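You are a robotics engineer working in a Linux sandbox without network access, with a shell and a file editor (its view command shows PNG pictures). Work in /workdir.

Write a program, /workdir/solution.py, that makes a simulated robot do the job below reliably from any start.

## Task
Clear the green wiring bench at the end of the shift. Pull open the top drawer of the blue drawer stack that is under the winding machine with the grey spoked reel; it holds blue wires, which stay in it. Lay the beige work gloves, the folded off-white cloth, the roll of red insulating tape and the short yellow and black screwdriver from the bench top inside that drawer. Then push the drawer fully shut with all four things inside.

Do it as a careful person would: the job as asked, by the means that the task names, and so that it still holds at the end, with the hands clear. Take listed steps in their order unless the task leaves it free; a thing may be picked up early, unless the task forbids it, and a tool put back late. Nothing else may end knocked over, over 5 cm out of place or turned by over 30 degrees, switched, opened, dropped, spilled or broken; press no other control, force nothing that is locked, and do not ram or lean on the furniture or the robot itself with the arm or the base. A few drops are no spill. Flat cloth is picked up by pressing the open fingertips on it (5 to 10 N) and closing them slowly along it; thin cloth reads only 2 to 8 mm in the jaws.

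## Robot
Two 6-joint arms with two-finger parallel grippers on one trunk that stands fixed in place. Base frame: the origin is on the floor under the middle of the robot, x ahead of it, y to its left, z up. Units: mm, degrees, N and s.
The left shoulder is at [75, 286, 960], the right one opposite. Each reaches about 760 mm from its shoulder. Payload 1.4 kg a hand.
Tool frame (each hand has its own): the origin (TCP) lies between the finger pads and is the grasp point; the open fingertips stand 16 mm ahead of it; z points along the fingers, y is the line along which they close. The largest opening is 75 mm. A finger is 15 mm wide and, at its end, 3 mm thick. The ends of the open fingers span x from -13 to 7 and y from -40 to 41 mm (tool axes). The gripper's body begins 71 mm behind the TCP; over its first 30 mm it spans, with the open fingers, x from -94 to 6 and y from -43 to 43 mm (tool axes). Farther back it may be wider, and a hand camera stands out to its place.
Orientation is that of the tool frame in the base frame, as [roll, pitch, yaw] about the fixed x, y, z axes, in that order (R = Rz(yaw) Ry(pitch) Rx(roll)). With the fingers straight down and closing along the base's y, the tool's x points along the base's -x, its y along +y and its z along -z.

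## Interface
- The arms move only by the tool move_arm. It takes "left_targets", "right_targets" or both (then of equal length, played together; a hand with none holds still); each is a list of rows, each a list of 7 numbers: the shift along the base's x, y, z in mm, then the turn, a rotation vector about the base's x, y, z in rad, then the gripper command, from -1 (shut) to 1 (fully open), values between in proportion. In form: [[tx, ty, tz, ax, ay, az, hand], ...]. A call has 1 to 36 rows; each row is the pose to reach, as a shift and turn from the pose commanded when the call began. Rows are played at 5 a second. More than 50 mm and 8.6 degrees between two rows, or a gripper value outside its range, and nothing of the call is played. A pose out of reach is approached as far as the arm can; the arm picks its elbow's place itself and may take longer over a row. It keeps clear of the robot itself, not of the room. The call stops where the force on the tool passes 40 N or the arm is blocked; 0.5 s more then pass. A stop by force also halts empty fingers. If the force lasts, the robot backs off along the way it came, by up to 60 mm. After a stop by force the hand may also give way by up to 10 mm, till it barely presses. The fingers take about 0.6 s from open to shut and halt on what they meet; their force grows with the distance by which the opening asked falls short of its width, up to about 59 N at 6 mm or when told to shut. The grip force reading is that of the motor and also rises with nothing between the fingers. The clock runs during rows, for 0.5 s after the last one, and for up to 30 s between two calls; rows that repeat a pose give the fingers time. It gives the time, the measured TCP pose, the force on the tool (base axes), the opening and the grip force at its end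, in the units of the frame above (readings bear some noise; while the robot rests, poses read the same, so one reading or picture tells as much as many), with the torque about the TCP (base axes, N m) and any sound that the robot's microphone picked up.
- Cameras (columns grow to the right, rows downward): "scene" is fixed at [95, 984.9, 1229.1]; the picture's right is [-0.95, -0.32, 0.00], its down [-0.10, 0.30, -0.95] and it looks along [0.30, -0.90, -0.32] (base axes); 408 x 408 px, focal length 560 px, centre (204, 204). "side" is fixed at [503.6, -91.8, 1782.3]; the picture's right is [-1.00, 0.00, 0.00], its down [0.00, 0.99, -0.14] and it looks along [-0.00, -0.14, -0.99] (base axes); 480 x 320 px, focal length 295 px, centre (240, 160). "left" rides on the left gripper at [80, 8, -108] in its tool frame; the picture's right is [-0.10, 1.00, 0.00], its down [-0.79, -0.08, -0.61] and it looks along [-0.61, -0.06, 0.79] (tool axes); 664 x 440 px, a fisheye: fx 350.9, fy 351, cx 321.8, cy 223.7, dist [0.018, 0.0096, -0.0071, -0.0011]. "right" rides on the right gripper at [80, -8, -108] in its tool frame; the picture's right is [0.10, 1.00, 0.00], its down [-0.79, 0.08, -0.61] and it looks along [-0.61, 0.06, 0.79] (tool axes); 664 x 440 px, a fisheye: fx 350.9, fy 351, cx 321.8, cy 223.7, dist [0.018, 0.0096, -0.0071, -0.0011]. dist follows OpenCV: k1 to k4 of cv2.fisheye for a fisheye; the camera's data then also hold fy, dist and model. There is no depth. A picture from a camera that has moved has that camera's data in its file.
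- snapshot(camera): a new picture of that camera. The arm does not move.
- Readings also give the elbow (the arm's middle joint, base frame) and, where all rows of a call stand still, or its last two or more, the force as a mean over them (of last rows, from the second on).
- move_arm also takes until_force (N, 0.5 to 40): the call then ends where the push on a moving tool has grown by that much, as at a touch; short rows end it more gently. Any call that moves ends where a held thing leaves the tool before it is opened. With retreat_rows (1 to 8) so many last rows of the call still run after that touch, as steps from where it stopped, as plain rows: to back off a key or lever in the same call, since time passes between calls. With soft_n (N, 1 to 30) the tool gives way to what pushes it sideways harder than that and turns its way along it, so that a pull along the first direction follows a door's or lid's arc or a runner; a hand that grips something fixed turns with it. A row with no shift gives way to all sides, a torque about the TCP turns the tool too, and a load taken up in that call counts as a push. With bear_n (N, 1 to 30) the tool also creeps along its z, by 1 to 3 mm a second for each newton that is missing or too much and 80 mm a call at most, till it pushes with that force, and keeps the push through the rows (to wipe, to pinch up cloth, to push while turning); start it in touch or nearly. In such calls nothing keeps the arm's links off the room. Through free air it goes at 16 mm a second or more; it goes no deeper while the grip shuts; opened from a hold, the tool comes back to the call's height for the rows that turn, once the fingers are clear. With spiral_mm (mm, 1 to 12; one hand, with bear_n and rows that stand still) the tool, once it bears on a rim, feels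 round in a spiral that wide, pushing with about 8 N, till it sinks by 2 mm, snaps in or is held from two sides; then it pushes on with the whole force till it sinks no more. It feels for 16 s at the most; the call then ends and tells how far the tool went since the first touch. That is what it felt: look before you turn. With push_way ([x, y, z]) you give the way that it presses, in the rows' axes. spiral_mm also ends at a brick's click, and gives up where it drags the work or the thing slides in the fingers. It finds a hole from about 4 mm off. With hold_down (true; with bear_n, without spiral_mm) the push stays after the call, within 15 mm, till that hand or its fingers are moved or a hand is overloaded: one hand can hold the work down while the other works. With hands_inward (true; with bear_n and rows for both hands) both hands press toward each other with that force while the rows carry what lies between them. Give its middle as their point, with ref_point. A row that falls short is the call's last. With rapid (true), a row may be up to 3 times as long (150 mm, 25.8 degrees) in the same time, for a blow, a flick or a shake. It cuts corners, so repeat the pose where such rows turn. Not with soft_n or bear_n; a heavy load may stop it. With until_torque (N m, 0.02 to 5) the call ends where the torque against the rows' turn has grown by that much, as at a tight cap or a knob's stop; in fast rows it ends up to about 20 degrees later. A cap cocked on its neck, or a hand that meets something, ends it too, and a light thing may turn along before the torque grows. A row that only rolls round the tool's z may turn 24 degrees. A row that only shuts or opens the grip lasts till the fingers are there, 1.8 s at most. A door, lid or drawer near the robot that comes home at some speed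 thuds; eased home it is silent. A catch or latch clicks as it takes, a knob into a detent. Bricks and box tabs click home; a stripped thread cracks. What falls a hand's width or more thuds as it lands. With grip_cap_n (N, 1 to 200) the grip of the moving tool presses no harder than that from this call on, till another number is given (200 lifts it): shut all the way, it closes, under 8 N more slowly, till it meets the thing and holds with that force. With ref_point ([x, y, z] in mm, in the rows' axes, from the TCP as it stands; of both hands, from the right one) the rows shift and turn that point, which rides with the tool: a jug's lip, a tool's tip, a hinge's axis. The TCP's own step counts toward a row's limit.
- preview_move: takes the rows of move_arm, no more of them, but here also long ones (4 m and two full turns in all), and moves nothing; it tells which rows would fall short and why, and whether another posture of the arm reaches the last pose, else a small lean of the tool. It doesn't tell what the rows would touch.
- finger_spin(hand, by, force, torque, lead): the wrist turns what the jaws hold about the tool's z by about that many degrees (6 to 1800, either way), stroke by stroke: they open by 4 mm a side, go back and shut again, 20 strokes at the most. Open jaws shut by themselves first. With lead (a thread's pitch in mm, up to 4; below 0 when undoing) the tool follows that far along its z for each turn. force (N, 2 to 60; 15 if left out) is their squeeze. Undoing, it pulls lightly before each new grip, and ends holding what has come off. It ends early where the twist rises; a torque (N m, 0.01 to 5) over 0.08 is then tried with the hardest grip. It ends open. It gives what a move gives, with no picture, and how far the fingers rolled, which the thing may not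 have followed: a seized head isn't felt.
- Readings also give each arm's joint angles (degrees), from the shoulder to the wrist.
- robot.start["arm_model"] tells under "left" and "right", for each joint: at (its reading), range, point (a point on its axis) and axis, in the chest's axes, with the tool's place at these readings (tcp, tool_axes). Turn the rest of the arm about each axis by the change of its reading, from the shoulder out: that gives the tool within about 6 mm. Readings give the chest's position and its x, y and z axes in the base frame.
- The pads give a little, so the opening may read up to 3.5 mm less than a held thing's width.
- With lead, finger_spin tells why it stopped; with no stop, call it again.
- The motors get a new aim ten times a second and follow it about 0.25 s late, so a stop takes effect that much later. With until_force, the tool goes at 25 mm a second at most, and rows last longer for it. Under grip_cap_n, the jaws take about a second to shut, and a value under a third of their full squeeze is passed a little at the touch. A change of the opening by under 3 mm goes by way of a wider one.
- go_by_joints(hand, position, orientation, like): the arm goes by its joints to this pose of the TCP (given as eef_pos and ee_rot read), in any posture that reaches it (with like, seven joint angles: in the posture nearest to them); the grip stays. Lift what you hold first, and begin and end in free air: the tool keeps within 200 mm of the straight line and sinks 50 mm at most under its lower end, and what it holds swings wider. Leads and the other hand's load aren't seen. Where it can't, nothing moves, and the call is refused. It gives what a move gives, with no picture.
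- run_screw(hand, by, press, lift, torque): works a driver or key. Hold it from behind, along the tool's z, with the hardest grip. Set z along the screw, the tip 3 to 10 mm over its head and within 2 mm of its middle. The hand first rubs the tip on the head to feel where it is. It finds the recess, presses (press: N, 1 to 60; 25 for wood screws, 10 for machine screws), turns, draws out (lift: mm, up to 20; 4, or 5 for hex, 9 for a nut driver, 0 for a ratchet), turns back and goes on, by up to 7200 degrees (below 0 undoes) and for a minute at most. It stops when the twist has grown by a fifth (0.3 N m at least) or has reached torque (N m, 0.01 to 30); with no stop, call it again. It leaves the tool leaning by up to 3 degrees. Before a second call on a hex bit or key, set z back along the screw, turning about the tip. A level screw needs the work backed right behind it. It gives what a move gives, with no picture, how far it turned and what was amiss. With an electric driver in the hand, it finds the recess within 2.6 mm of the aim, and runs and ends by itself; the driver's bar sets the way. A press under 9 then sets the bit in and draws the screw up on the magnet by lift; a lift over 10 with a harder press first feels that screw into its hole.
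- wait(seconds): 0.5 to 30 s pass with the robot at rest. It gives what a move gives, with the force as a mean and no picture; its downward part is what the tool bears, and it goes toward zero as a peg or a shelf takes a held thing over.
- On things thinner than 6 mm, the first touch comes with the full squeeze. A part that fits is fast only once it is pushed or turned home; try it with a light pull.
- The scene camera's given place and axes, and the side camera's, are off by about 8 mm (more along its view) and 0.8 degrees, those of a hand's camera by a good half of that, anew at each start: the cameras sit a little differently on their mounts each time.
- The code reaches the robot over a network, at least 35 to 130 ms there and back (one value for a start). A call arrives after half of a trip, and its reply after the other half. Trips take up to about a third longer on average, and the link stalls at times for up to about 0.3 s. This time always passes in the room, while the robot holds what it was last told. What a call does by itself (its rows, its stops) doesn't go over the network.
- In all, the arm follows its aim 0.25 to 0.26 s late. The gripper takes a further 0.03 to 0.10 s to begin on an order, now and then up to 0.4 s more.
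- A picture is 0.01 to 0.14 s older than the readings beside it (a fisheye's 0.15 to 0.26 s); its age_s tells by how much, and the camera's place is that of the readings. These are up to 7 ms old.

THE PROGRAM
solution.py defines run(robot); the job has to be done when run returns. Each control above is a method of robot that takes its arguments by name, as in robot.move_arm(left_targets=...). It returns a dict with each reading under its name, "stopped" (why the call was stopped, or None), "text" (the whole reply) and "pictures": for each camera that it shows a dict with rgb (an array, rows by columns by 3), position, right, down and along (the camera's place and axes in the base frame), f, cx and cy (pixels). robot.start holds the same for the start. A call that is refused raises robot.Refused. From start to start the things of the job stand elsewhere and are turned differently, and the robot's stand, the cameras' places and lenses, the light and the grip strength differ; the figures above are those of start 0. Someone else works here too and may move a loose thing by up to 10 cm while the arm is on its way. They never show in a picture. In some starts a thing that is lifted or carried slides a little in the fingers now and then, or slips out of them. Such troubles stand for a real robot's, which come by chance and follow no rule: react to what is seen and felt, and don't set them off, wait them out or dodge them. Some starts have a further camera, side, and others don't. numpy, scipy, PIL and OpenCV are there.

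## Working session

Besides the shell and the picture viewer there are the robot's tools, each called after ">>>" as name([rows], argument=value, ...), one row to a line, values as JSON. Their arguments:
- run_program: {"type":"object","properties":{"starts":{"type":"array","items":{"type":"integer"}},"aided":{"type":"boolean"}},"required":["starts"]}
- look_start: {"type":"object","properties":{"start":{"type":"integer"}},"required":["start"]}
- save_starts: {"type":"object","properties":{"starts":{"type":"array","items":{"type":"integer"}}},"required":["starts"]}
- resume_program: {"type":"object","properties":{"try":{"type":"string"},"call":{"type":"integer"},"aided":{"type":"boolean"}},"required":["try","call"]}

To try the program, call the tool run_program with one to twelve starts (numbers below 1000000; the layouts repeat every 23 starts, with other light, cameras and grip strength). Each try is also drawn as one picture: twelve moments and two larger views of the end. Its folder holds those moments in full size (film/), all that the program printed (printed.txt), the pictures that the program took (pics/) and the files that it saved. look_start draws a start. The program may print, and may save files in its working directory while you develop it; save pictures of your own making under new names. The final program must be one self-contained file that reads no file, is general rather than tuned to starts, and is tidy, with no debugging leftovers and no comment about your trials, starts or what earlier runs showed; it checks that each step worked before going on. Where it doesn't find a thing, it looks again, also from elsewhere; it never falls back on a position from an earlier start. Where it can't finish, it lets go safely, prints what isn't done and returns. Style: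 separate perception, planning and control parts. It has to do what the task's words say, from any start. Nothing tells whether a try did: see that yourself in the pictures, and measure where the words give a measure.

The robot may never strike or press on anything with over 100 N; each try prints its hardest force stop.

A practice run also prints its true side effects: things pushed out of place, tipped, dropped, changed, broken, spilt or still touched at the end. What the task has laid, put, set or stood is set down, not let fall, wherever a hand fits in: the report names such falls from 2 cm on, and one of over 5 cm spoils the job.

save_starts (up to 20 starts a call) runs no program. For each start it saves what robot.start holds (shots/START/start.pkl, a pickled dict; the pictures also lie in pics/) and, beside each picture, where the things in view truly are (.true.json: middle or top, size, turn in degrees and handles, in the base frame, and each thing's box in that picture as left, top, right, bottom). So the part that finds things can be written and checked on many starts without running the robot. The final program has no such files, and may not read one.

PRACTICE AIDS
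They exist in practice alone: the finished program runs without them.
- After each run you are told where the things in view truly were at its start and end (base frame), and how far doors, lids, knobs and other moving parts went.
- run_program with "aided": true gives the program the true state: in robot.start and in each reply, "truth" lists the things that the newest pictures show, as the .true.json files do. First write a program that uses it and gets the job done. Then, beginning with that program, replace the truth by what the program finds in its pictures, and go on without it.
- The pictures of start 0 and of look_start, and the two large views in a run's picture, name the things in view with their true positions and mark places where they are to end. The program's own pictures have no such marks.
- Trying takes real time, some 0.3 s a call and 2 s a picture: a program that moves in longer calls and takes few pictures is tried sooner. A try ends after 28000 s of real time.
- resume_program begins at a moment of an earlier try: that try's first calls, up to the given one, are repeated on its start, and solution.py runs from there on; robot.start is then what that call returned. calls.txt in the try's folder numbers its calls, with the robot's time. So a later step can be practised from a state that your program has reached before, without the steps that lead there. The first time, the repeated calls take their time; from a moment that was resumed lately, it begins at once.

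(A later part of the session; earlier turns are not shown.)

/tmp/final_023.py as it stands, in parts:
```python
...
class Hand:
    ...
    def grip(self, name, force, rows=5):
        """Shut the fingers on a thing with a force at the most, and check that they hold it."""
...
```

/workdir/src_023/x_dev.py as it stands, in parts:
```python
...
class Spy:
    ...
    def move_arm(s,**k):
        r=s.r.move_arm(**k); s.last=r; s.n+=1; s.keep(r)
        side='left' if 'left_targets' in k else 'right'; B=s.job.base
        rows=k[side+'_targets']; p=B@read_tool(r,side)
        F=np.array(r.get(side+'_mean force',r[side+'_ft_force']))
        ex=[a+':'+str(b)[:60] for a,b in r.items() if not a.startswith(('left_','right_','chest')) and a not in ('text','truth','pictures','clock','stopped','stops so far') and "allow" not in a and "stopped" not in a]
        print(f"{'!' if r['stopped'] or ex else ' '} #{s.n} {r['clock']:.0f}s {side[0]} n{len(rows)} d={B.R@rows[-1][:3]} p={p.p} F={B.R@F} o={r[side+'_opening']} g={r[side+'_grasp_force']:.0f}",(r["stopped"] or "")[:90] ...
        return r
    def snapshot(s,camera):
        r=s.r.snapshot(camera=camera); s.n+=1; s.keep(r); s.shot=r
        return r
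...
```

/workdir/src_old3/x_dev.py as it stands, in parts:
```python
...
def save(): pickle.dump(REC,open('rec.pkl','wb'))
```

```bash
cd /workdir; grep -n "== tape" -A42 runs/024_start240/log.txt | cut -c1-170 | sed 's/  */ /g'; echo; tail -16 runs/024_start236/log.txt | cut -c1-150 | sed 's/  */ /g'
```

```text
118:== tape #88 180.9
119--- drag tape #88
120- plan_drag 1.8 s52 [ -89. -159. 886. 36.] [ 7. 49. 64. 41. -10. 89.]
121- #89 185s r n13 d=[ 105. -107.3 58.3] p=[ -80.5 -102.1 932.5] F=[ 4.5 -4. -0.4] o=75.0 g=0 
122- #90 187s r n3 d=[0. 0. 0.] p=[ -79.6 -102.8 933.3] F=[ 0.2 -0.8 -1.6] o=0.0 g=38 
123- look 12 #91 r at [ -92. -106. 936.] fits [234 0] d [-0.3 -0.9 -0.3] [-8.7 4.4 -0.4] sum [-0.8 -2. -1.3] [-11.9 -3.4 2.8] drawn 362.4 369.5
124- sight tape (-47 -167 0) e(-1 0 0) 
125- #92 189s r n5 d=[ 40.8 -50.4 -76.3] p=[ -38.6 -152.4 871. ] F=[-10.2 7.4 -0.4] o=0.0 g=38 
126- #93 190s r n1 d=[ -0.3 -0.7 -13.9] p=[ -36.7 -153.5 859.6] F=[0.1 0.4 0.9] o=0.0 g=38 
127- #94 191s r n1 d=[-2.3 0.4 -2.5] p=[ -37.6 -153.2 858.2] F=[-4.1 3.3 -0.3] o=0.0 g=38 
128- look 13 #95 r at [ -47. -154. 863.] fits [169 0] d [0.1 0. 0.3] [2. 4.1 0.3] sum [-0.8 -1.9 -1.1] [-9.9 -0.6 4.4] drawn 362.4 369.5
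129- sight tape (-47 -167 0) e(-1 1 0) 
130- #96 192s r n1 d=[-3.2 -3.4 -1.4] p=[ -40.8 -157.3 855.2] F=[-10.7 8.3 -0.2] o=0.0 g=38 
131- #97 193s r n1 d=[0. 0.7 1.6] p=[ -40.6 -157.1 853.1] F=[ 3.7 -1.6 0.7] o=0.0 g=38 
132- #98 193s r n1 d=[-0.2 0.4 3.7] p=[ -41.3 -156.9 852.6] F=[ 3. -2.1 0.1] o=0.0 g=38 
133- #99 195s r n3 d=[ 0.1 -0. -21.1] p=[ -41. -157.8 843.3] F=[0.8 0.4 1.6] o=0.0 g=38 
134- #100 195s r n1 d=[ 0.2 0.5 -7. ] p=[ -40.7 -157.5 836. ] F=[ 1.7 -0.1 1.4] o=0.0 g=39 
135- #101 196s r n1 d=[ 0. 0.4 -7.1] p=[ -40.3 -157.3 828.4] F=[-0.1 -0.5 2.1] o=0.0 g=38 
136- #102 197s r n1 d=[-0.2 0.3 -7.1] p=[ -40.3 -156.8 821.7] F=[-0.4 0.1 1.5] o=0.0 g=38 
137- #103 198s r n1 d=[-0.2 -0. -7.1] p=[ -39.8 -157.4 814.7] F=[-1.4 1.3 1.6] o=0.0 g=38 
138- #104 199s r n1 d=[-0.4 0.3 -7.1] p=[ -37.7 -158.5 812.9] F=[ 4.3 -2.3 2.3] o=0.0 g=38 
139- press 5.7 [ -47.9 -158.9 817.7] aim [ -50.8 -157.2 805.1]
140- #105 200s r n6 d=[-39.4 -1. 0.2] p=[ -66.2 -160.9 812.7] F=[ 6.3 -2.9 2.1] o=0.0 g=38 
141- #106 202s r n4 d=[-0.1 0.1 60.6] p=[ -82.6 -154. 849. ] F=[ 0.6 0.7 -3.1] o=0.0 g=38 
142--- search_bench tape #106
143- #107 209s r n28 d=[-141.4 22.4 190.2] p=[-224.5 -134.4 1042.7] F=[ 2.8 -0.6 -0.1] o=0.0 g=38 
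144- #108 210s r n2 d=[0. 0. 0.] p=[-224.2 -133.5 1043.7] F=[-0.4 1. -2.2] o=74.6 g=0 
145- look 14 #109 r at [-236. -140. 1049.] fits [229 24] d [ 0.7 -0.1 0.3] [-8.3 -0.4 3.6] sum [-0.1 -1.3 -0.9] [-12. -6.2 4.9] drawn 367.9 369.5
146- sight tape (-89 -164 0) e(-3 -3 0) 
147- plan_transfer 6.9 s42 [ -93. -158. 817. 30.] [ 11. 36. 52. 41. -15. 22.]
148- #110 217s r n17 d=[100.1 43.2 -95.7] p=[-126.3 -91.1 958.8] F=[ 1.4 -1.3 0.9] o=74.6 g=0 
149- look 15 #111 r at [-133. -94. 964.] fits [290 0] d [ 0.5 -0.4 -0. ] [-3.6 4.5 2.5] sum [ 0. -1.7 -1.2] [-6.9 -3.1 4.8] drawn 367.9 369.5
150- sight tape (-84 -164 0) e(3 -3 0) 
151- #112 221s r n7 d=[ 46. -61.7 -113.1] p=[ -80. -149.7 843.7] F=[-11. 7.2 -0.9] o=74.6 g=0 
152- #113 222s r n1 d=[-0.4 -3.1 2.1] p=[ -78.7 -153.6 845.3] F=[ 1.5 -1.3 0.7] o=74.6 g=0 
153- #114 223s r n1 d=[-1.8 0.8 0.5] p=[ -78.7 -153.6 844.6] F=[ 3.1 -1.3 0.8] o=74.6 g=0 
154- look 16 #115 r at [ -99. -153. 847.] fits [130 0] d [-0.5 0.6 -1.5] [-12.8 5.1 -3.6] sum [-0.5 -1.1 -2.7] [-19.9 0.5 2.8] drawn 367.9 369.5
155- sight tape (-100 -163 0) e(-14 -1 0) 
156- #116 227s r n1 d=[-5.1 -3.2 4.7] p=[ -87.1 -156.3 839.4] F=[ 5.8 -1.8 -1.2] o=74.6 g=0 
157- #117 228s r n1 d=[ 3.3 -0.4 9.9] p=[ -85.1 -156.3 845.9] F=[-1.2 2.2 -1.2] o=74.6 g=0 
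158- #118 228s r n1 d=[ 1.3 -0.4 3.4] p=[ -83.9 -157.4 849.2] F=[-3.5 1.6 -1.6] o=74.6 g=0 
159- #119 229s r n3 d=[ 0. -0. -21.1] p=[ -80.4 -159.1 841.2] F=[ 2.3 -2.1 1.4] o=74.6 g=0 
160- #120 230s r n1 d=[-1.6 1.1 -7. ] p=[ -83.1 -157.9 832.5] F=[ 0.7 -0.3 0.3] o=74.6 g=0 

 #218 382s l n2 d=[-0. -2.9 0. ] p=[-29.2 1.8 687.4] F=[-0.9 6.8 4.2] o=11.2 g=31 
 #219 384s l n2 d=[-0. -2.9 0. ] p=[-29. 0.6 687.2] F=[-1.2 10.1 4.8] o=11.2 g=31 
 #220 384s l n2 d=[-0. -2.9 0. ] p=[-29.2 -3.2 687.2] F=[-1.2 13.3 7. ] o=11.2 g=31 
 #221 386s l n2 d=[-0. -2.9 0. ] p=[-29.1 -5.9 687.1] F=[-3.1 13.6 8.8] o=11.2 g=30 
 #222 386s l n2 d=[-0. -2.9 0. ] p=[-29.2 -9.2 687.1] F=[-3.6 12.7 7.7] o=11.2 g=31 
 #223 388s l n2 d=[-0. -2.9 0. ] p=[-29.1 -11.1 687.3] F=[-2.7 13.5 8.6] o=11.2 g=31 
 #224 388s l n2 d=[-0. -2.9 0. ] p=[-28.9 -12.6 687.1] F=[-3.5 18.4 9.5] o=11.2 g=31 
! #225 390s l n2 d=[-0. -2.9 0. ] p=[-28.5 -12.8 687.7] F=[ 0.6 -1.3 -0.1] o=11.2 g=30 stopped in row 2 (left hand): the force on the tool passed it
 press 1.0 [-30. -18.9 703. ] aim [-30. -18.9 703. ]
 #226 390s l n1 d=[ 0. 1. -0.] p=[-28.4 -12.8 688.1] F=[ 3.6 -7.1 -0.5] o=11.2 g=31 
 #227 392s l n3 d=[0. 0. 0.] p=[-28.2 -12.4 687.3] F=[ 1.4 -2.9 -1.5] o=35.3 g=0 
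 #228 393s l n4 d=[-14.6 49.1 22.4] p=[-44.5 39.9 698.2] F=[ 2.6 -5.6 -6.3] o=35.3 g=0 
 look 26 #229 l at [-49. 46. 706.] fits [424 163] d [0. 0.3 0.4] [-2.5 10.2 -7.8] sum [-1.4 -5. -0.9] [-4.2 6. 7.6] drawn 0.9 0.4
 #230 401s l n31 d=[ 43.2 715. 300.1] p=[ 1.1 752. 1009.6] F=[ 1.5 -0.2 0.5] o=35.3 g=0 
The bench is cleared and the drawer is shut.
clock 401.4 calls 230
```

```bash
cd /workdir; cp /tmp/final_023.py solution.py; python - <<'E'
from PIL import Image
import glob
fs=['111_right','115_right','119_right','132_right']
import os
d='runs/023_start240/pics/'
print(sorted(os.listdir(d))[-40::2])
im=Image.new('RGB',(1328,880))
for i,f in enumerate(fs): im.paste(Image.open(d+f+'.png'),((i%2)*664,(i//2)*440))
im.save('v/a.png')
E
ls runs/023_start240/film
```

```text
['039_left.json', '043_left.json', '079_left.json', '083_right.json', '086_right.json', '102_right.json', '111_right.json', '115_right.json', '119_right.json', '132_right.json', '135_right.json', '139_right.json', '158_right.json', '162_right.json', '165_right.json', '178_right.json', '196_right.json', '201_left.json', '204_left.json', '233_left.json']
00_0s.png
01_24s.png
02_52s.png
03_70s.png
04_86s.png
05_108s.png
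06_142s.png
07_174s.png
08_213s.png
09_251s.png
10_302s.png
11_348s.png
```

View /workdir/v/a.png

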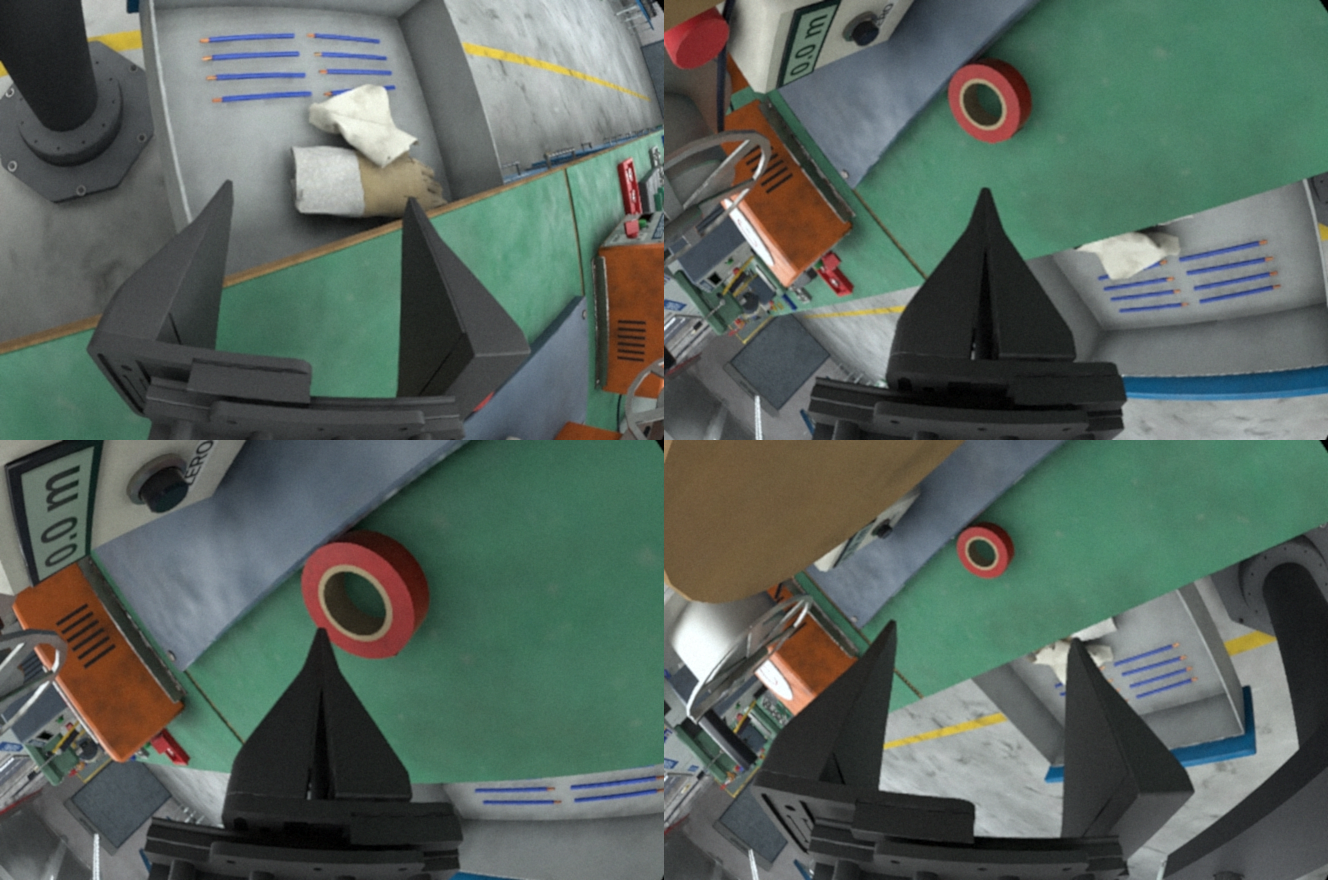

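```bash
cd /workdir; sed -n 160,185p runs/024_start240/log.txt | cut -c1-170 | sed 's/  */ /g'; echo; grep -h "sight tape\|sight screwdriver" runs/02[0124]_*/log.txt | wc -l
```

```text
 #120 230s r n1 d=[-1.6 1.1 -7. ] p=[ -83.1 -157.9 832.5] F=[ 0.7 -0.3 0.3] o=74.6 g=0 
 #121 231s r n1 d=[-0.2 0.5 -7. ] p=[ -81.8 -158.4 830.1] F=[ 0.6 -0.4 1.1] o=74.6 g=0 
 #122 232s r n1 d=[-0.9 0.7 -7. ] p=[ -81.7 -157.9 826. ] F=[ 1.2 -0.9 2.3] o=74.6 g=0 
 #123 233s r n1 d=[-0.9 0.5 -7. ] p=[ -82.1 -156.9 819.7] F=[-3.4 2.8 0.8] o=74.6 g=0 
 #124 233s r n1 d=[-0.7 -0. -7. ] p=[ -82.4 -157.8 814.6] F=[ 6.6 -2.6 3.3] o=74.6 g=0 
 #125 234s r n1 d=[-0.5 0.4 -7. ] p=[ -83. -158.6 813.5] F=[ 3.5 -1.4 6.1] o=74.6 g=0 
 press 8.6 [-103.4 -157.7 816.6] aim [-103.8 -156.1 789.1]
 #126 235s r n1 d=[ 0. -0. 10.7] p=[ -83.4 -159.1 814.1] F=[ 1.3 -0.1 0.2] o=74.6 g=0 
 #127 237s r n5 d=[0. 0. 0.] p=[ -84.1 -158.3 813.9] F=[-3.2 2.3 0.7] o=60.8 g=27 
 grip tape 60.8
 #128 239s r n6 d=[-0.1 0. 60.4] p=[ -89.8 -154.5 855.3] F=[ 2.8 -1.7 -2.6] o=60.8 g=27 
 plan_set_down 7.8 >-29 s61 [-110. 120. 628. 0.] [ 40. 21. 68. 41. -21. 84.]
 #129 243s r n13 d=[-22.1 333.4 21.2] p=[-108.3 178.8 883.4] F=[9.1 0.7 0.8] o=60.8 g=27 
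 look 17 #130 r at [-105. 178. 884.] fits [250 0] d [-0.6 -0.7 -0.3] [ 1.3 5.6 -0.9] sum [-0.3 -2.2 -1.6] [ 3.2 -1.2 0.2] drawn 367.9 369.5
 #131 247s r n1 d=[-4.7 -5.6 -5.9] p=[-113.4 174.2 878.1] F=[-0.2 -0.5 -0.9] o=60.8 g=27 
 #132 251s r n14 d=[ 0.4 -38.6 -188. ] p=[-110.8 134.2 700.6] F=[-5.2 0.4 1.9] o=60.8 g=26 
 #133 252s r n1 d=[-0. -1.4 -6.9] p=[-113. 132.3 692. ] F=[-7.8 1.7 2.3] o=60.8 g=26 
 #134 252s r n1 d=[-0. -1.4 -6.9] p=[-114.3 130.9 685. ] F=[-3.4 1. 1.7] o=60.8 g=26 
 #135 253s r n1 d=[-0. -1.4 -6.9] p=[-114. 130.5 678.3] F=[-2.1 0.5 1.3] o=60.8 g=27 
 #136 254s r n1 d=[-0. -1.4 -6.9] p=[-114.7 129.3 670.5] F=[-4.9 0.4 1.8] o=60.8 g=27 
 #137 255s r n1 d=[-0. -1.4 -6.9] p=[-113.1 127.6 664.3] F=[-4.9 1.1 1. ] o=60.8 g=27 
 #138 256s r n1 d=[-0. -1.4 -6.9] p=[-112.2 124.9 658.7] F=[-2.6 1.2 2.8] o=60.8 g=26 
 #139 256s r n1 d=[-0.1 -1.4 -6.9] p=[-112.6 124.2 651. ] F=[-4. 0.3 2.4] o=60.8 g=27 
 #140 257s r n1 d=[-0.1 -1.4 -6.9] p=[-112.5 123.5 644.2] F=[-2.1 0.4 1.6] o=60.8 g=27 
 #141 258s r n1 d=[-0.1 -1.4 -6.9] p=[-113. 121.5 636.9] F=[-1.8 -0.4 1.2] o=60.8 g=26 
 #142 259s r n1 d=[-0.1 -1.4 -6.9] p=[-114.5 120.1 630.7] F=[-6.9 1.4 4. ] o=60.8 g=26 

0
```

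```bash
cd /workdir; cat > solution.py <<'E'
import numpy as np
from PIL import Image
from scipy.spatial.transform import Rotation
def show(r,tag):
    p=np.array(r['right_eef_pos']); R=Rotation.from_euler('xyz',r['right_ee_rot'],degrees=True).as_matrix()
    print(tag,r['clock'],p,r['right_ee_rot'],r['right_opening'],r['right_grasp_force'],r.get('stopped'))
    for t in r.get('truth') or []:
        if 'tape' in t['name']: print('  tape',t['centre'],'tilt',t.get('tilt'),'in tool',((np.array(t['centre'])-p)@R).round(1))
def run(robot):
    show(robot.start,'start')
    r=robot.snapshot(camera='right'); show({**robot.start,**r},'snap')
    Image.fromarray(r['pictures']['right']['rgb']).save('grip.png')
    for i in range(3):
        r=robot.wait(seconds=2); s=robot.snapshot(camera='right'); show({**r,'truth':s.get('truth')},'wait')
E
```

```text
(no output)
```

>>> resume_program(try="023_start240", call=125, aided=true)

```text
start 240: the program ran to its end; ended at 237 s after 7 calls; force stops 0; side effects: line red tape is still touched; picture: runs/025_start240/film.png
truly, at the start (base frame, mm): blue wire drawer middle [732.0, -181.0, 641.0], slid to 0.0 (shut 0.0, open 400.0); work gloves middle [450.0, -263.0, 813.0], turned 45.0 degrees; wiping cloth middle [495.0, -538.0, 803.0], its own corners [[494.0, -631.0, 801.0], [499.0, -627.0, 803.0], [496.0, -625.0, 804.0], [491.0, -625.0, 806.0]], 27% lying open; insulating tape middle [667.0, -180.0, 809.0], turned -129.0 degrees; stubby screwdriver middle [295.0, -413.0, 816.0], turned 88.0 degrees; terminal crimper power switch middle [281.0, -634.0, 1030.0], turned to 0.0 degrees (shut 0.0, open 90.0); lead coiler zero button middle [723.0, -242.0, 870.0], slid to -0.0 (shut 0.0, open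 4.0)
truly, at the end (base frame, mm): blue wire drawer middle [471.0, 81.0, 641.0], slid to 369.9 (shut 0.0, open 400.0); work gloves middle [601.0, 23.0, 632.0], turned 34.0 degrees; blue wire drawer top [502.0, 49.0, 605.0], turned -135.0 degrees; wiping cloth middle [546.0, 82.0, 628.0], its own corners [[539.0, 162.0, 612.0], [539.0, 160.0, 606.0], [532.0, 151.0, 606.0], [518.0, 130.0, 606.0]], 22% lying open; insulating tape middle [629.0, -209.0, 849.0], turned -132.0 degrees; stubby screwdriver middle [295.0, -413.0, 816.0], turned 88.0 degrees; lead coiler zero button middle [723.0, -242.0, 870.0], slid to -0.0 (shut 0.0, open 4.0); lead coiler crank middle [879.0, -173.0, 1023.0], turned to 0.0 degrees (shut 0.0, open 360.0); gland drawer middle [732.0, -181.0, 478.0], slid to 0.0 (shut 0.0, open 400.0); motor wire middle [408.0, 33.0, 608.0], turned -137.0 degrees; motor wire middle [520.0, 145.0, 608.0], turned -132.0 degrees
truly, parts that move: blue wire drawer slides from 0 (shut) to 400 (open) mm: 0 at the start, 0 to 369.9 on the way, 369.9 at the end; terminal crimper power switch turns from 0 (shut) to 90 (open) degrees: 0 at the start, 0 to 0 on the way, 0 at the end; lead coiler zero button slides from 0 (shut) to 4 (open) mm: -0 at the start, -0 to -0 on the way, -0 at the end; terminal crimper ram slides from 0 (shut) to 22 (open) mm: -0 at the start, -0 to -0 on the way, -0 at the end; gland drawer slides from 0 (shut) to 400 (open) mm: 0 at the start, 0 to 0 on the way, 0 at the end; lead coiler crank turns from 0 (shut) to 360 (open) degrees: 0 at the start, 0 to 0 on the way, 0 at the end; solder drawer slides from 0 (shut) to 400 (open) mm: 0 at the start, 0 to 0 on the way, 0 at the end
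start 229.1 [ 623.2 -208.4  854. ] [-176.2, 31.8, 158.1] 59.6 21.6 None
  tape [629.0, -209.0, 848.0] tilt 2 in tool [-1.6  2.1  7.9]
snap 229.1 [ 623.2 -208.4  854. ] [-176.2, 31.8, 158.1] 59.6 21.6 None
  tape [629.0, -209.0, 848.0] tilt 2 in tool [-1.6  2.1  7.9]
wait 231.9 [ 623.4 -208.4  854.5] [-176.2, 31.9, 158.0] 59.6 21.8 None
  tape [629.0, -209.0, 849.0] tilt 2 in tool [-1.7  2.   7.4]
wait 234.6 [ 623.6 -208.3  855. ] [-176.3, 31.9, 158.0] 59.6 20.8 None
  tape [629.0, -209.0, 849.0] tilt 2 in tool [-1.3  1.9  7.8]
wait 237.2 [ 623.8 -208.3  855.4] [-176.3, 32.0, 158.0] 59.6 20.4 None
  tape [629.0, -209.0, 849.0] tilt 2 in tool [-0.9  1.8  8. ]
```

```bash
cd /workdir; cp /tmp/final_023.py solution.py; ls runs/025_start240; python - <<'E'
from PIL import Image
im=Image.new('RGB',(1328,440))
im.paste(Image.open('runs/023_start240/pics/139_right.png'),(0,0)); im.paste(Image.open('runs/025_start240/grip.png'),(664,0)); im.save('v/a.png')
E
grep -h "grip tape" runs/0[12]*/log.txt | awk '{printf "%s ",$3}'; echo; grep -h "grip screwdriver" runs/0[12]*/log.txt | awk '{printf "%s ",$3}'; echo; grep -l "slipped\|left the tool" runs/*/log.txt runs/023*/printed.txt | while read f; do echo $f $(grep -h "slipped" $f); done
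```

```text
calls.txt
film
film.png
grip.png
pics
printed.txt
solution.py
60.9 60.5 61.2 59.8 59.9 60.7 61.3 61.4 59.4 60.8 59.4 61.2 59.8 59.9 59.9 61.0 61.2 59.5 61.2 59.4 59.4 60.5 61.4 59.9 61.0 60.8 60.6 60.9 61.3 60.7 59.7 60.3 60.1 61.0 59.6 59.6 59.6 60.9 61.4 60.8 61.0 59.8 60.9 59.4 61.2 61.0 61.4 60.0 60.8 61.0 61.0 60.8 61.2 59.4 60.8 61.0 59.7 59.6 59.5 60.8 61.0 
35.0 34.6 35.3 33.1 35.0 35.5 35.1 33.5 36.6 35.1 35.1 34.7 34.8 36.2 35.3 35.8 34.4 34.4 34.6 34.7 35.0 34.6 35.0 34.8 33.5 34.9 35.5 34.9 34.7 34.8 33.6 38.1 35.4 34.7 32.8 34.2 34.8 35.2 35.2 34.0 35.0 33.3 34.3 36.2 35.1 35.8 35.9 35.0 33.9 33.9 35.4 34.8 35.6 34.6 35.0 35.7 34.9 35.0 35.1 32.9 35.1 34.2 35.0 31.0 35.7 35.2 34.6 
runs/015_start55/log.txt the screwdriver slipped from the fingers the screwdriver slipped from the fingers
runs/015_start72/log.txt the gloves slipped from the fingers
runs/020_start84/log.txt the screwdriver slipped from the fingers
runs/021_start83/log.txt the screwdriver slipped from the fingers
runs/022_start110/log.txt the screwdriver slipped from the fingers
runs/023_start232/printed.txt the screwdriver slipped from the fingers
runs/023_start234/printed.txt the screwdriver slipped from the fingers
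runs/023_start240/printed.txt the tape slipped from the fingers
```

View /workdir/v/a.png

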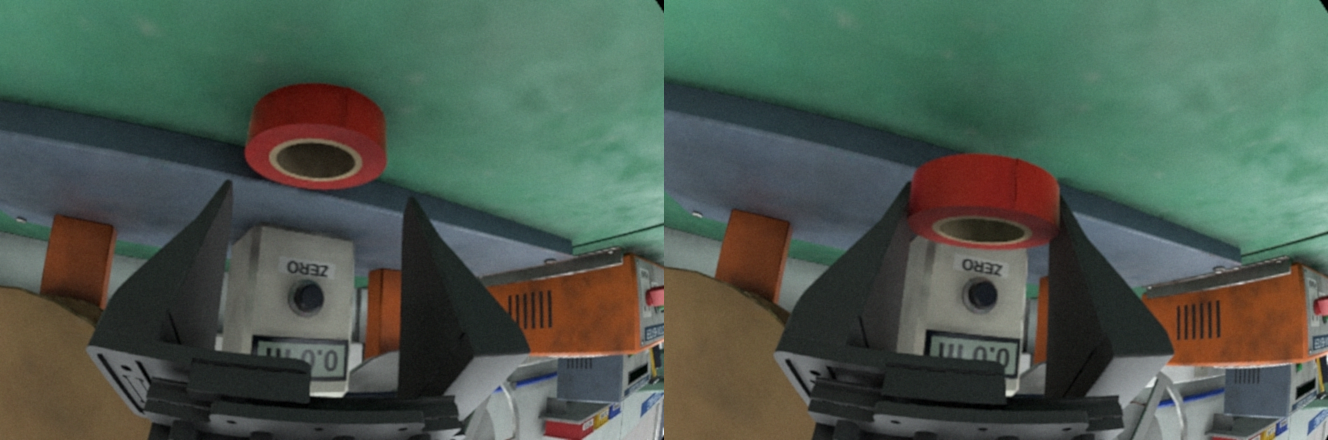

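```bash
cd /workdir; for r in 015_start55 020_start84 021_start83 022_start110; do echo "== $r"; grep -B5 -A0 "slipped" runs/$r/log.txt | cut -c1-230 | sed 's/  */ /g'; done; for s in 232 234; do echo $s; grep -n "" runs/023_start$s/calls.txt | wc -l; done; ls runs | sed 's/_start/ /' | awk '{a[$1]=a[$1]" "$2} END{for(k in a) print k":"a[k]}' | sort | tail -14
```

```text
== 015_start55
 #160 269s r n5 d=[0. 0. 0.] p=[-485.4 -71.9 819.2] F=[-0.7 0. 1.1] o=34.4 g=21 
 grip screwdriver 34.4
 #161 271s r n6 d=[ 0. 0. 60.] p=[-487.5 -66.4 870.3] F=[-0.5 0.4 -2.7] o=34.2 g=22 
 plan_set_down 5.9 s40 [-110. 255. 622.] [ 42. 12. 52. 43. 34. -76.]
! #162 274s r n25 d=[377.5 321.4 1.8] p=[-324.7 -105.8 892.5] F=[-1. 2.4 -1.1] o=5.2 g=0 stopped in row 10 (right hand): the held thing left the tool; the commanded pose is now th
the screwdriver slipped from the fingers
--
 #185 308s r n5 d=[0. 0. 0.] p=[-283.5 -166.9 827.6] F=[-0.4 1.5 0.7] o=34.4 g=21 
 grip screwdriver 34.4
 #186 310s r n6 d=[ 0. 0. 60.] p=[-288.2 -161.9 869.7] F=[-1.2 3. -4.3] o=34.4 g=20 
 plan_set_down 4.3 s32 [-30. 45. 635.] [ 34. 5. 41. 13. -23. 4.]
! #187 313s r n13 d=[258.2 206.9 15.2] p=[-111.8 -28.6 887.9] F=[10.4 -4. 0.6] o=10.7 g=0 stopped in row 10 (right hand): the held thing left the tool; the commanded pose is now th
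the screwdriver slipped from the fingers
== 020_start84
 press 9.7 [-473. -130.3 823.7] aim [-473.5 -129.2 796. ]
 #129 228s r n1 d=[-0. 0. 11.6] p=[-473.8 -128. 830.4] F=[-0.3 -3.3 2.6] o=58.1 g=0 
 #130 231s r n5 d=[0. 0. 0.] p=[-474.3 -127.5 828.8] F=[ 0.1 -1. 1. ] o=35.0 g=24 
 grip screwdriver 35.0
! #131 234s r n6 d=[ 0. -0. 59.7] p=[-473.4 -122.8 871.5] F=[ 1.5 9. -1.1] o=5.1 g=0 stopped in row 6 (right hand): the held thing left the tool; the commanded pose is now the
the screwdriver slipped from the fingers
== 021_start83
 press 8.4 [-531.5 -92.5 814.1] aim [-531.3 -92.2 803.1]
 #161 291s r n1 d=[-0. 0. 10.5] p=[-529.6 -92.7 816.3] F=[ 0.8 -1.3 -0.2] o=58.0 g=0 
 #162 294s r n5 d=[0. 0. 0.] p=[-529.4 -92.8 816.4] F=[-0.5 0.6 0.1] o=33.9 g=26 
 grip screwdriver 33.9
! #163 297s r n6 d=[-0. 0.1 60.3] p=[-529.9 -89.2 874.6] F=[ 0.6 -2. -0.5] o=5.1 g=0 stopped in row 6 (right hand): the held thing left the tool; the commanded pose is now the
the screwdriver slipped from the fingers
== 022_start110
 press 6.0 [-529.7 -70.9 816.6] aim [-529.7 -70. 803.4]
 #208 359s r n1 d=[-0. -0. 8.] p=[-526.8 -71.4 813.8] F=[0.9 3. 1.4] o=57.9 g=0 
 #209 361s r n5 d=[0. 0. 0.] p=[-527.5 -70.7 813.8] F=[0.2 1.5 1.3] o=34.9 g=26 
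 grip screwdriver 34.9
! #210 364s r n6 d=[-0. -0. 60.2] p=[-526.9 -66.1 859. ] F=[-0.7 -8.4 0.4] o=11.5 g=0 stopped in row 6 (right hand): the held thing left the tool; the commanded pose is now the
the screwdriver slipped from the fingers
232
322
234
226
012: 18 4
013: 12 15 2 23 30 6
014: 48 49 52 54 58 66
015: 47 51 53 55 56 57 59 61 64 65 72 77
016: 51 55 56 77 94 95
017: 94
018: 56
019: 107 56 94
020: 100 118 69 75 81 84
021: 141 70 73 74 76 79 82 83 85 86 87 89
022: 104 110 112 117 123 164 92 98
023: 230 231 232 233 234 235 236 237 238 239 240 241
024: 236 240 241
025: 240
```

```bash
cd /workdir; cat > solution.py <<'E'
import numpy as np
from PIL import Image
from scipy.spatial.transform import Rotation
def show(r,tag):
    p=np.array(r['right_eef_pos']); R=Rotation.from_euler('xyz',r['right_ee_rot'],degrees=True).as_matrix()
    print(tag,r['clock'],p,r['right_ee_rot'],r['right_opening'],r['right_grasp_force'],r.get('stopped'),r.get('heard'),r['right_joint angles'])
    for t in r.get('truth') or []:
        if 'tape' in t['name']: print('  tape',t['centre'],'tilt',t.get('tilt'),'in tool',((np.array(t['centre'])-p)@R).round(1))
def run(robot):
    show(robot.start,'start')
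    r=robot.snapshot(camera='right'); show({**robot.start,**r},'snap')
E
```

```text
(no output)
```

>>> resume_program(try="023_start240", call=126, aided=true)

```text
start 240: the program ran to its end; ended at 232 s after 1 calls; force stops 0; side effects: line red tape was dropped, not set down; insulating tape was let fall 25 cm into its place; picture: runs/026_start240/film.png
truly, at the start (base frame, mm): blue wire drawer middle [732.0, -181.0, 641.0], slid to 0.0 (shut 0.0, open 400.0); work gloves middle [450.0, -263.0, 813.0], turned 45.0 degrees; wiping cloth middle [495.0, -538.0, 803.0], its own corners [[494.0, -631.0, 801.0], [499.0, -627.0, 803.0], [496.0, -625.0, 804.0], [491.0, -625.0, 806.0]], 27% lying open; insulating tape middle [667.0, -180.0, 809.0], turned -129.0 degrees; stubby screwdriver middle [295.0, -413.0, 816.0], turned 88.0 degrees; terminal crimper power switch middle [281.0, -634.0, 1030.0], turned to 0.0 degrees (shut 0.0, open 90.0); lead coiler zero button middle [723.0, -242.0, 870.0], slid to -0.0 (shut 0.0, open 4.0)
truly, at the end (base frame, mm): blue wire drawer middle [471.0, 81.0, 641.0], slid to 369.9 (shut 0.0, open 400.0); work gloves middle [601.0, 24.0, 632.0], turned 33.0 degrees; blue wire drawer top [502.0, 49.0, 605.0], turned -135.0 degrees; wiping cloth middle [546.0, 82.0, 628.0], its own corners [[539.0, 162.0, 612.0], [539.0, 160.0, 606.0], [532.0, 151.0, 606.0], [518.0, 130.0, 606.0]], 22% lying open; insulating tape middle [409.0, -52.0, 614.0], turned -50.0 degrees; stubby screwdriver middle [295.0, -413.0, 816.0], turned 88.0 degrees; motor wire middle [408.0, 33.0, 608.0], turned -137.0 degrees; motor wire middle [386.0, 54.0, 608.0], turned -138.0 degrees; motor wire middle [364.0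, 75.0, 608.0], turned -135.0 degrees; motor wire middle [344.0, 96.0, 608.0], turned -134.0 degrees; motor wire middle [520.0, 145.0, 608.0], turned -132.0 degrees; lead coiler zero button middle [723.0, -242.0, 870.0], slid to -0.0 (shut 0.0, open 4.0); motor wire middle [500.0, 168.0, 608.0], turned -136.0 degrees; motor wire middle [480.0, 188.0, 608.0], turned -137.0 degrees; motor wire middle [455.0, 209.0, 608.0], turned -137.0 degrees
truly, parts that move: blue wire drawer slides from 0 (shut) to 400 (open) mm: 0 at the start, 0 to 369.9 on the way, 369.9 at the end; terminal crimper power switch turns from 0 (shut) to 90 (open) degrees: 0 at the start, 0 to 0 on the way, 0 at the end; lead coiler zero button slides from 0 (shut) to 4 (open) mm: -0 at the start, -0 to -0 on the way, -0 at the end; lead coiler crank turns from 0 (shut) to 360 (open) degrees: 0 at the start, 0 to 0 on the way, 0 at the end
start 232.2 [447.2 -33.4 885.9] [177.3, 24.2, 130.2] 32.7 0.2 stopped in row 12 (right hand): the held thing left the tool; the commanded pose is now the measured one thud [37.9, 44.2, 0.0, 64.0, 67.8, 114.0, 86.3]
  tape [409.0, -52.0, 614.0] tilt 0 in tool [121.  -52.6 241.5]
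snap 232.2 [447.2 -33.4 885.9] [177.3, 24.2, 130.2] 32.7 0.2 None thud [37.9, 44.2, 0.0, 64.0, 67.8, 114.0, 86.3]
  tape [409.0, -52.0, 614.0] tilt 0 in tool [121.  -52.6 241.5]
```

```bash
cd /workdir; cat > solution.py <<'E'
import numpy as np
from scipy.spatial.transform import Rotation
def show(robot,r,tag):
    s=robot.snapshot(camera='right')
    p=np.array(r['right_eef_pos']); R=Rotation.from_euler('xyz',r['right_ee_rot'],degrees=True).as_matrix()
    print(tag,r['clock'],p,r['right_opening'],r['right_grasp_force'],r.get('stopped'),end=' ')
    for t in s.get('truth') or []:
        if 'tape' in t['name']: print('tape',t['centre'],'tilt',t.get('tilt'),'in tool',((np.array(t['centre'])-p)@R).round(1),end='')
    print()
def run(robot):
    r=robot.start
    d=np.array([447.2,-33.4,900])-r['right_eef_pos']
    w=(Rotation.from_euler('xyz',[177.3,24.2,130.2],degrees=True)*Rotation.from_euler('xyz',r['right_ee_rot'],degrees=True).inv()).as_rotvec()
    for i in range(8):
        s=1-2*(i%2)
        r=robot.move_arm(right_targets=[[*(s*d*k/9),*(s*w*k/9),-1] for k in range(1,10)])
        show(robot,r,i)
        if r['stopped']: break
E
```

```text
(no output)
```

>>> resume_program(try="023_start240", call=125, aided=true)

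```text
start 240: the program ran to its end; ended at 232 s after 2 calls; force stops 0; side effects: line red tape was dropped, not set down; picture: runs/027_start240/film.png
truly, at the start (base frame, mm): blue wire drawer middle [732.0, -181.0, 641.0], slid to 0.0 (shut 0.0, open 400.0); work gloves middle [450.0, -263.0, 813.0], turned 45.0 degrees; wiping cloth middle [495.0, -538.0, 803.0], its own corners [[494.0, -631.0, 801.0], [499.0, -627.0, 803.0], [496.0, -625.0, 804.0], [491.0, -625.0, 806.0]], 27% lying open; insulating tape middle [667.0, -180.0, 809.0], turned -129.0 degrees; stubby screwdriver middle [295.0, -413.0, 816.0], turned 88.0 degrees; terminal crimper power switch middle [281.0, -634.0, 1030.0], turned to 0.0 degrees (shut 0.0, open 90.0); lead coiler zero button middle [723.0, -242.0, 870.0], slid to -0.0 (shut 0.0, open 4.0)
truly, at the end (base frame, mm): blue wire drawer middle [471.0, 81.0, 641.0], slid to 369.9 (shut 0.0, open 400.0); work gloves middle [601.0, 24.0, 632.0], turned 34.0 degrees; blue wire drawer top [502.0, 49.0, 605.0], turned -135.0 degrees; wiping cloth middle [546.0, 82.0, 628.0], its own corners [[539.0, 162.0, 612.0], [539.0, 161.0, 606.0], [533.0, 151.0, 606.0], [518.0, 131.0, 606.0]], 22% lying open; stubby screwdriver middle [295.0, -413.0, 816.0], turned 88.0 degrees; motor wire middle [397.0, 44.0, 608.0], turned -128.0 degrees; motor wire middle [383.0, 57.0, 608.0], turned -132.0 degrees; lead coiler zero button middle [723.0, -242.0, 870.0], slid to -0.0 (shut 0.0, open 4.0); motor wire middle [358.0, 82.0, 608.0], turned -134.0 degrees; motor wire middle [349.0, 89.0, 608.0], turned -137.0 degrees; motor wire middle [520.0, 145.0, 608.0], turned -132.0 degrees; motor wire middle [500.0, 168.0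, 608.0], turned -136.0 degrees; motor wire middle [480.0, 188.0, 608.0], turned -137.0 degrees; motor wire middle [455.0, 209.0, 608.0], turned -137.0 degrees
truly, parts that move: blue wire drawer slides from 0 (shut) to 400 (open) mm: 0 at the start, 0 to 369.9 on the way, 369.9 at the end; terminal crimper power switch turns from 0 (shut) to 90 (open) degrees: 0 at the start, 0 to 0 on the way, 0 at the end; lead coiler zero button slides from 0 (shut) to 4 (open) mm: -0 at the start, -0 to -0 on the way, -0 at the end; lead coiler crank turns from 0 (shut) to 360 (open) degrees: 0 at the start, 0 to 0 on the way, 0 at the end
0 231.6 [460.2 -43.7 903. ] 36.4 0.0 stopped in row 9 (right hand): the held thing left the tool; the commanded pose is now the measured one tape [321.0, 104.0, 618.0] tilt 6 in tool [306.1 -12.4 169. ]
```

```bash
cd /workdir; sed -i 's/for k in range(1,10)\])/for k in range(1,10)],grip_cap_n=200)/' solution.py; grep -n grip_cap solution.py
```

```text
16:        r=robot.move_arm(right_targets=[[*(s*d*k/9),*(s*w*k/9),-1] for k in range(1,10)],grip_cap_n=200)
```

>>> resume_program(try="023_start240", call=125, aided=true)

```text
start 240: the program ran to its end; ended at 249 s after 16 calls; force stops 0; side effects: line red tape is still touched; picture: runs/028_start240/film.png
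truly, at the start (base frame, mm): blue wire drawer middle [732.0, -181.0, 641.0], slid to 0.0 (shut 0.0, open 400.0); work gloves middle [450.0, -263.0, 813.0], turned 45.0 degrees; wiping cloth middle [495.0, -538.0, 803.0], its own corners [[494.0, -631.0, 801.0], [499.0, -627.0, 803.0], [496.0, -625.0, 804.0], [491.0, -625.0, 806.0]], 27% lying open; insulating tape middle [667.0, -180.0, 809.0], turned -129.0 degrees; stubby screwdriver middle [295.0, -413.0, 816.0], turned 88.0 degrees; terminal crimper power switch middle [281.0, -634.0, 1030.0], turned to 0.0 degrees (shut 0.0, open 90.0); lead coiler zero button middle [723.0, -242.0, 870.0], slid to -0.0 (shut 0.0, open 4.0)
truly, at the end (base frame, mm): blue wire drawer middle [471.0, 81.0, 641.0], slid to 369.9 (shut 0.0, open 400.0); work gloves middle [601.0, 23.0, 632.0], turned 34.0 degrees; blue wire drawer top [502.0, 49.0, 605.0], turned -135.0 degrees; wiping cloth middle [546.0, 82.0, 628.0], its own corners [[539.0, 162.0, 612.0], [539.0, 160.0, 606.0], [532.0, 151.0, 606.0], [518.0, 130.0, 606.0]], 22% lying open; insulating tape middle [629.0, -211.0, 852.0], turned -131.0 degrees; stubby screwdriver middle [295.0, -413.0, 816.0], turned 88.0 degrees; lead coiler zero button middle [723.0, -242.0, 870.0], slid to -0.0 (shut 0.0, open 4.0); lead coiler crank middle [879.0, -173.0, 1023.0], turned to 0.0 degrees (shut 0.0, open 360.0); motor wire middle [408.0, 33.0, 608.0], turned -137.0 degrees; motor wire middle [386.0, 54.0, 608.0], turned -138.0 degrees
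truly, parts that move: blue wire drawer slides from 0 (shut) to 400 (open) mm: 0 at the start, 0 to 369.9 on the way, 369.9 at the end; terminal crimper power switch turns from 0 (shut) to 90 (open) degrees: 0 at the start, 0 to 0 on the way, 0 at the end; lead coiler zero button slides from 0 (shut) to 4 (open) mm: -0 at the start, -0 to -0 on the way, -0 at the end; lead coiler crank turns from 0 (shut) to 360 (open) degrees: 0 at the start, 0 to 0 on the way, 0 at the end
0 231.4 [447.7 -33.1 907.7] 58.6 54.9 None tape [452.0, -32.0, 885.0] tilt 10 in tool [ 8.   3.  21.5]
1 233.9 [ 623.4 -207.3  871.1] 58.6 55.0 None tape [630.0, -209.0, 851.0] tilt 1 in tool [ 5.2  2.  20.5]
2 236.3 [450.3 -34.5 909.2] 58.6 55.3 None tape [454.0, -33.0, 887.0] tilt 10 in tool [ 8.4  2.8 20.8]
3 238.8 [ 621.9 -209.8  870.5] 58.6 54.8 None tape [628.0, -211.0, 851.0] tilt 1 in tool [ 5.4  2.2 19.6]
4 241.3 [449.9 -32.4 908.6] 58.6 54.7 None tape [454.0, -31.0, 887.0] tilt 10 in tool [ 7.8  3.  20.4]
5 243.7 [ 619.9 -209.8  869.7] 58.6 54.6 None tape [626.0, -212.0, 850.0] tilt 1 in tool [ 5.2  1.4 20. ]
6 246.2 [448.9 -34.6 907.9] 58.6 55.3 None tape [453.0, -33.0, 885.0] tilt 10 in tool [ 8.5  3.1 21.5]
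7 248.8 [ 622.5 -209.1  871.2] 58.6 55.1 None tape [629.0, -211.0, 852.0] tilt 1 in tool [ 4.7  1.7 19.7]
```

```bash
cd /workdir; cat > solution.py <<'E'
import numpy as np
from scipy.spatial.transform import Rotation
def show(robot,r,tag):
    s=robot.snapshot(camera='right')
    p=np.array(r['right_eef_pos']); R=Rotation.from_euler('xyz',r['right_ee_rot'],degrees=True).as_matrix()
    print(tag,r['clock'],p,r['right_opening'],r['right_grasp_force'],r.get('stopped'),end=' ')
    for t in s.get('truth') or []:
        if 'screwdriver' in t['name']: print('sd',t['centre'],'tilt',t.get('tilt'),'in tool',((np.array(t['centre'])-p)@R).round(1),'handle',((np.array(t['handles'][0])-p)@R).round(1),end='')
    print()
def run(robot):
    r=robot.move_arm(right_targets=[[0,0,0,0,0,0,-1]]*5,grip_cap_n=200); show(robot,r,'grip')
    r=robot.move_arm(right_targets=[[0,0,10*k,0,0,0,-1] for k in range(1,7)]); show(robot,r,'lift')
    for i in range(4):
        if r['stopped']: break
        s=1-2*(i%2)
        r=robot.move_arm(right_targets=[[0,s*12*k,0,0,0,0,-1] for k in range(1,10)])
        show(robot,r,i)
E
sed -n 128,132p runs/020_start84/calls.txt
```

```text
128 227.7 s move_arm
129 228.4 s move_arm
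130 231.0 s move_arm
131 233.6 s move_arm
132 234.9 s move_arm
```

>>> resume_program(try="020_start84", call=129, aided=true)

```text
start 84: the program ran to its end; ended at 233 s after 4 calls; force stops 0; side effects: none; picture: runs/029_start84/film.png
truly, at the start (base frame, mm): blue wire drawer middle [746.0, 190.0, 641.0], slid to 0.0 (shut 0.0, open 400.0); work gloves middle [604.0, -67.0, 813.0], turned 90.0 degrees; wiping cloth middle [830.0, -230.0, 803.0], its own corners [[896.0, -296.0, 801.0], [897.0, -290.0, 803.0], [893.0, -291.0, 804.0], [889.0, -295.0, 806.0]], 27% lying open; insulating tape middle [642.0, 267.0, 809.0], turned -34.0 degrees; stubby screwdriver middle [655.0, -292.0, 816.0], turned -128.0 degrees
truly, at the end (base frame, mm): blue wire drawer middle [371.0, 190.0, 641.0], slid to 374.3 (shut 0.0, open 400.0); work gloves middle [504.0, 242.0, 632.0], turned 93.0 degrees; blue wire drawer top [416.0, 190.0, 605.0], turned -90.0 degrees; wiping cloth middle [830.0, -230.0, 803.0], its own corners [[896.0, -296.0, 801.0], [897.0, -290.0, 803.0], [893.0, -291.0, 804.0], [889.0, -295.0, 806.0]], 27% lying open; insulating tape middle [460.0, 188.0, 647.0], turned -54.0 degrees; stubby screwdriver middle [645.0, -286.0, 816.0], turned -126.0 degrees; terminal crimper power switch middle [747.0, -450.0, 1030.0], turned to 0.0 degrees (shut 0.0, open 90.0); terminal crimper ram middle [818.0, -480.0, 925.0], slid to -0.0 (shut 0.0, open 22.0); terminal crimper crimp button middle [752.0, -520.0, 1035.0], slid to -0.0 (shut 0.0, open 4.0); lead coiler zero button middle [782.0, 140.0, 870.0], slid to -0.0 (shut 0.0, open 4.0)
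truly, parts that move: blue wire drawer slides from 0 (shut) to 400 (open) mm: 0 at the start, 0 to 374.4 on the way, 374.3 at the end; lead coiler zero button slides from 0 (shut) to 4 (open) mm: -0 at the start, -0 to -0 on the way, -0 at the end; gland drawer slides from 0 (shut) to 400 (open) mm: 0 at the start, 0 to 0 on the way, 0 at the end; bearing heater power switch turns from 0 (shut) to 90 (open) degrees: 0 at the start, 0 to 0 on the way, 0 at the end; solder drawer slides from 0 (shut) to 400 (open) mm: 0 at the start, 0 to 0 on the way, 0 at the end; bearing heater start button slides from 0 (shut) to 4 (open) mm: -0 at the start, -0 to -0 on the way, -0 at the end; end cover drawer slides from 0 (shut) to 400 (open) mm: 0 at the start, 0 to 0 on the way, 0 at the end; lead coiler crank turns from 0 (shut) to 360 (open) degrees: 0 at the start, 0 to 0 on the way, 0 at the end
grip 230.2 [ 656.9 -282.8  830.4] 34.7 50.9 None sd [654.0, -292.0, 816.0] tilt 0 in tool [16.2 -0.7  6.1] handle [-4.5  2.2 22.2]
lift 232.8 [ 652.1 -282.5  870.8] 0.0 39.2 stopped in row 6 (right hand): the held thing left the tool; the commanded pose is now the measured one sd [645.0, -286.0, 816.0] tilt 0 in tool [38.3 14.7 37.2] handle [17.7 18.2 52.2]
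```

>>> resume_program(try="021_start83", call=161, aided=true)

```text
start 83: the program ran to its end; ended at 296 s after 6 calls; force stops 0; side effects: none; picture: runs/030_start83/film.png
truly, at the start (base frame, mm): blue wire drawer middle [732.0, -181.0, 641.0], slid to 0.0 (shut 0.0, open 400.0); work gloves middle [450.0, -263.0, 813.0], turned 45.0 degrees; wiping cloth middle [495.0, -538.0, 803.0], its own corners [[494.0, -631.0, 801.0], [499.0, -627.0, 803.0], [496.0, -625.0, 804.0], [491.0, -625.0, 806.0]], 27% lying open; insulating tape middle [679.0, -103.0, 809.0], turned -18.0 degrees; stubby screwdriver middle [267.0, -464.0, 816.0], turned 94.0 degrees; terminal crimper power switch middle [281.0, -634.0, 1030.0], turned to 0.0 degrees (shut 0.0, open 90.0); lead coiler zero button middle [723.0, -242.0, 870.0], slid to -0.0 (shut 0.0, open 4.0); terminal crimper crimp button middle [235.0, -687.0, 1035.0], slid to -0.0 (shut 0.0, open 4.0)
truly, at the end (base frame, mm): blue wire drawer middle [467.0, 85.0, 641.0], slid to 375.3 (shut 0.0, open 400.0); work gloves middle [592.0, 51.0, 632.0], turned 45.0 degrees; blue wire drawer top [498.0, 53.0, 605.0], turned -135.0 degrees; wiping cloth middle [556.0, 88.0, 637.0], its own corners [[541.0, 121.0, 606.0], [529.0, 119.0, 606.0], [518.0, 123.0, 606.0], [511.0, 125.0, 606.0]], 20% lying open; insulating tape middle [434.0, -43.0, 614.0], turned -76.0 degrees; stubby screwdriver middle [218.0, -442.0, 810.0], turned 65.0 degrees; terminal crimper power switch middle [281.0, -634.0, 1030.0], turned to 0.0 degrees (shut 0.0, open 90.0); terminal crimper ram middle [310.0, -706.0, 925.0], slid to -0.0 (shut 0.0, open 22.0); terminal crimper crimp button middle [235.0, -687.0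, 1035.0], slid to -0.0 (shut 0.0, open 4.0)
truly, parts that move: blue wire drawer slides from 0 (shut) to 400 (open) mm: 0 at the start, 0 to 375.4 on the way, 375.3 at the end; terminal crimper power switch turns from 0 (shut) to 90 (open) degrees: 0 at the start, 0 to 0 on the way, 0 at the end; lead coiler zero button slides from 0 (shut) to 4 (open) mm: -0 at the start, -0 to -0 on the way, -0 at the end; terminal crimper crimp button slides from 0 (shut) to 4 (open) mm: -0 at the start, -0 to -0 on the way, -0 at the end; terminal crimper ram slides from 0 (shut) to 22 (open) mm: -0 at the start, -0 to -0 on the way, -0 at the end; gland drawer slides from 0 (shut) to 400 (open) mm: 0 at the start, 0 to 0 on the way, 0 at the end; bearing heater power switch turns from 0 (shut) to 90 (open) degrees: 0 at the start, 0 to 0 on the way, 0 at the end; lead coiler crank turns from 0 (shut) to 360 (open) degrees: 0 at the start, 0 to 0 on the way, 0 at the end
grip 293.4 [ 269.9 -473.7  816.4] 33.5 52.6 None sd [266.0, -464.0, 817.0] tilt 1 in tool [ 7.7 -3.8 -6. ] handle [-12.5  -2.1   8.8]
lift 295.3 [ 265.9 -470.8  872.5] 0.0 36.5 None sd [217.0, -441.0, 810.0] tilt 155 in tool [ 59.4 -49.2  35.3] handle [ 36.9 -59.3  42.8]
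0 296.1 [ 266.2 -471.1  873.1] 0.0 36.5 stopped in row 1 (right hand): the held thing left the tool; the commanded pose is now the measured one sd [218.0, -442.0, 810.0] tilt 154 in tool [ 59.2 -48.5  36.1] handle [ 37.5 -59.6  43. ]
```

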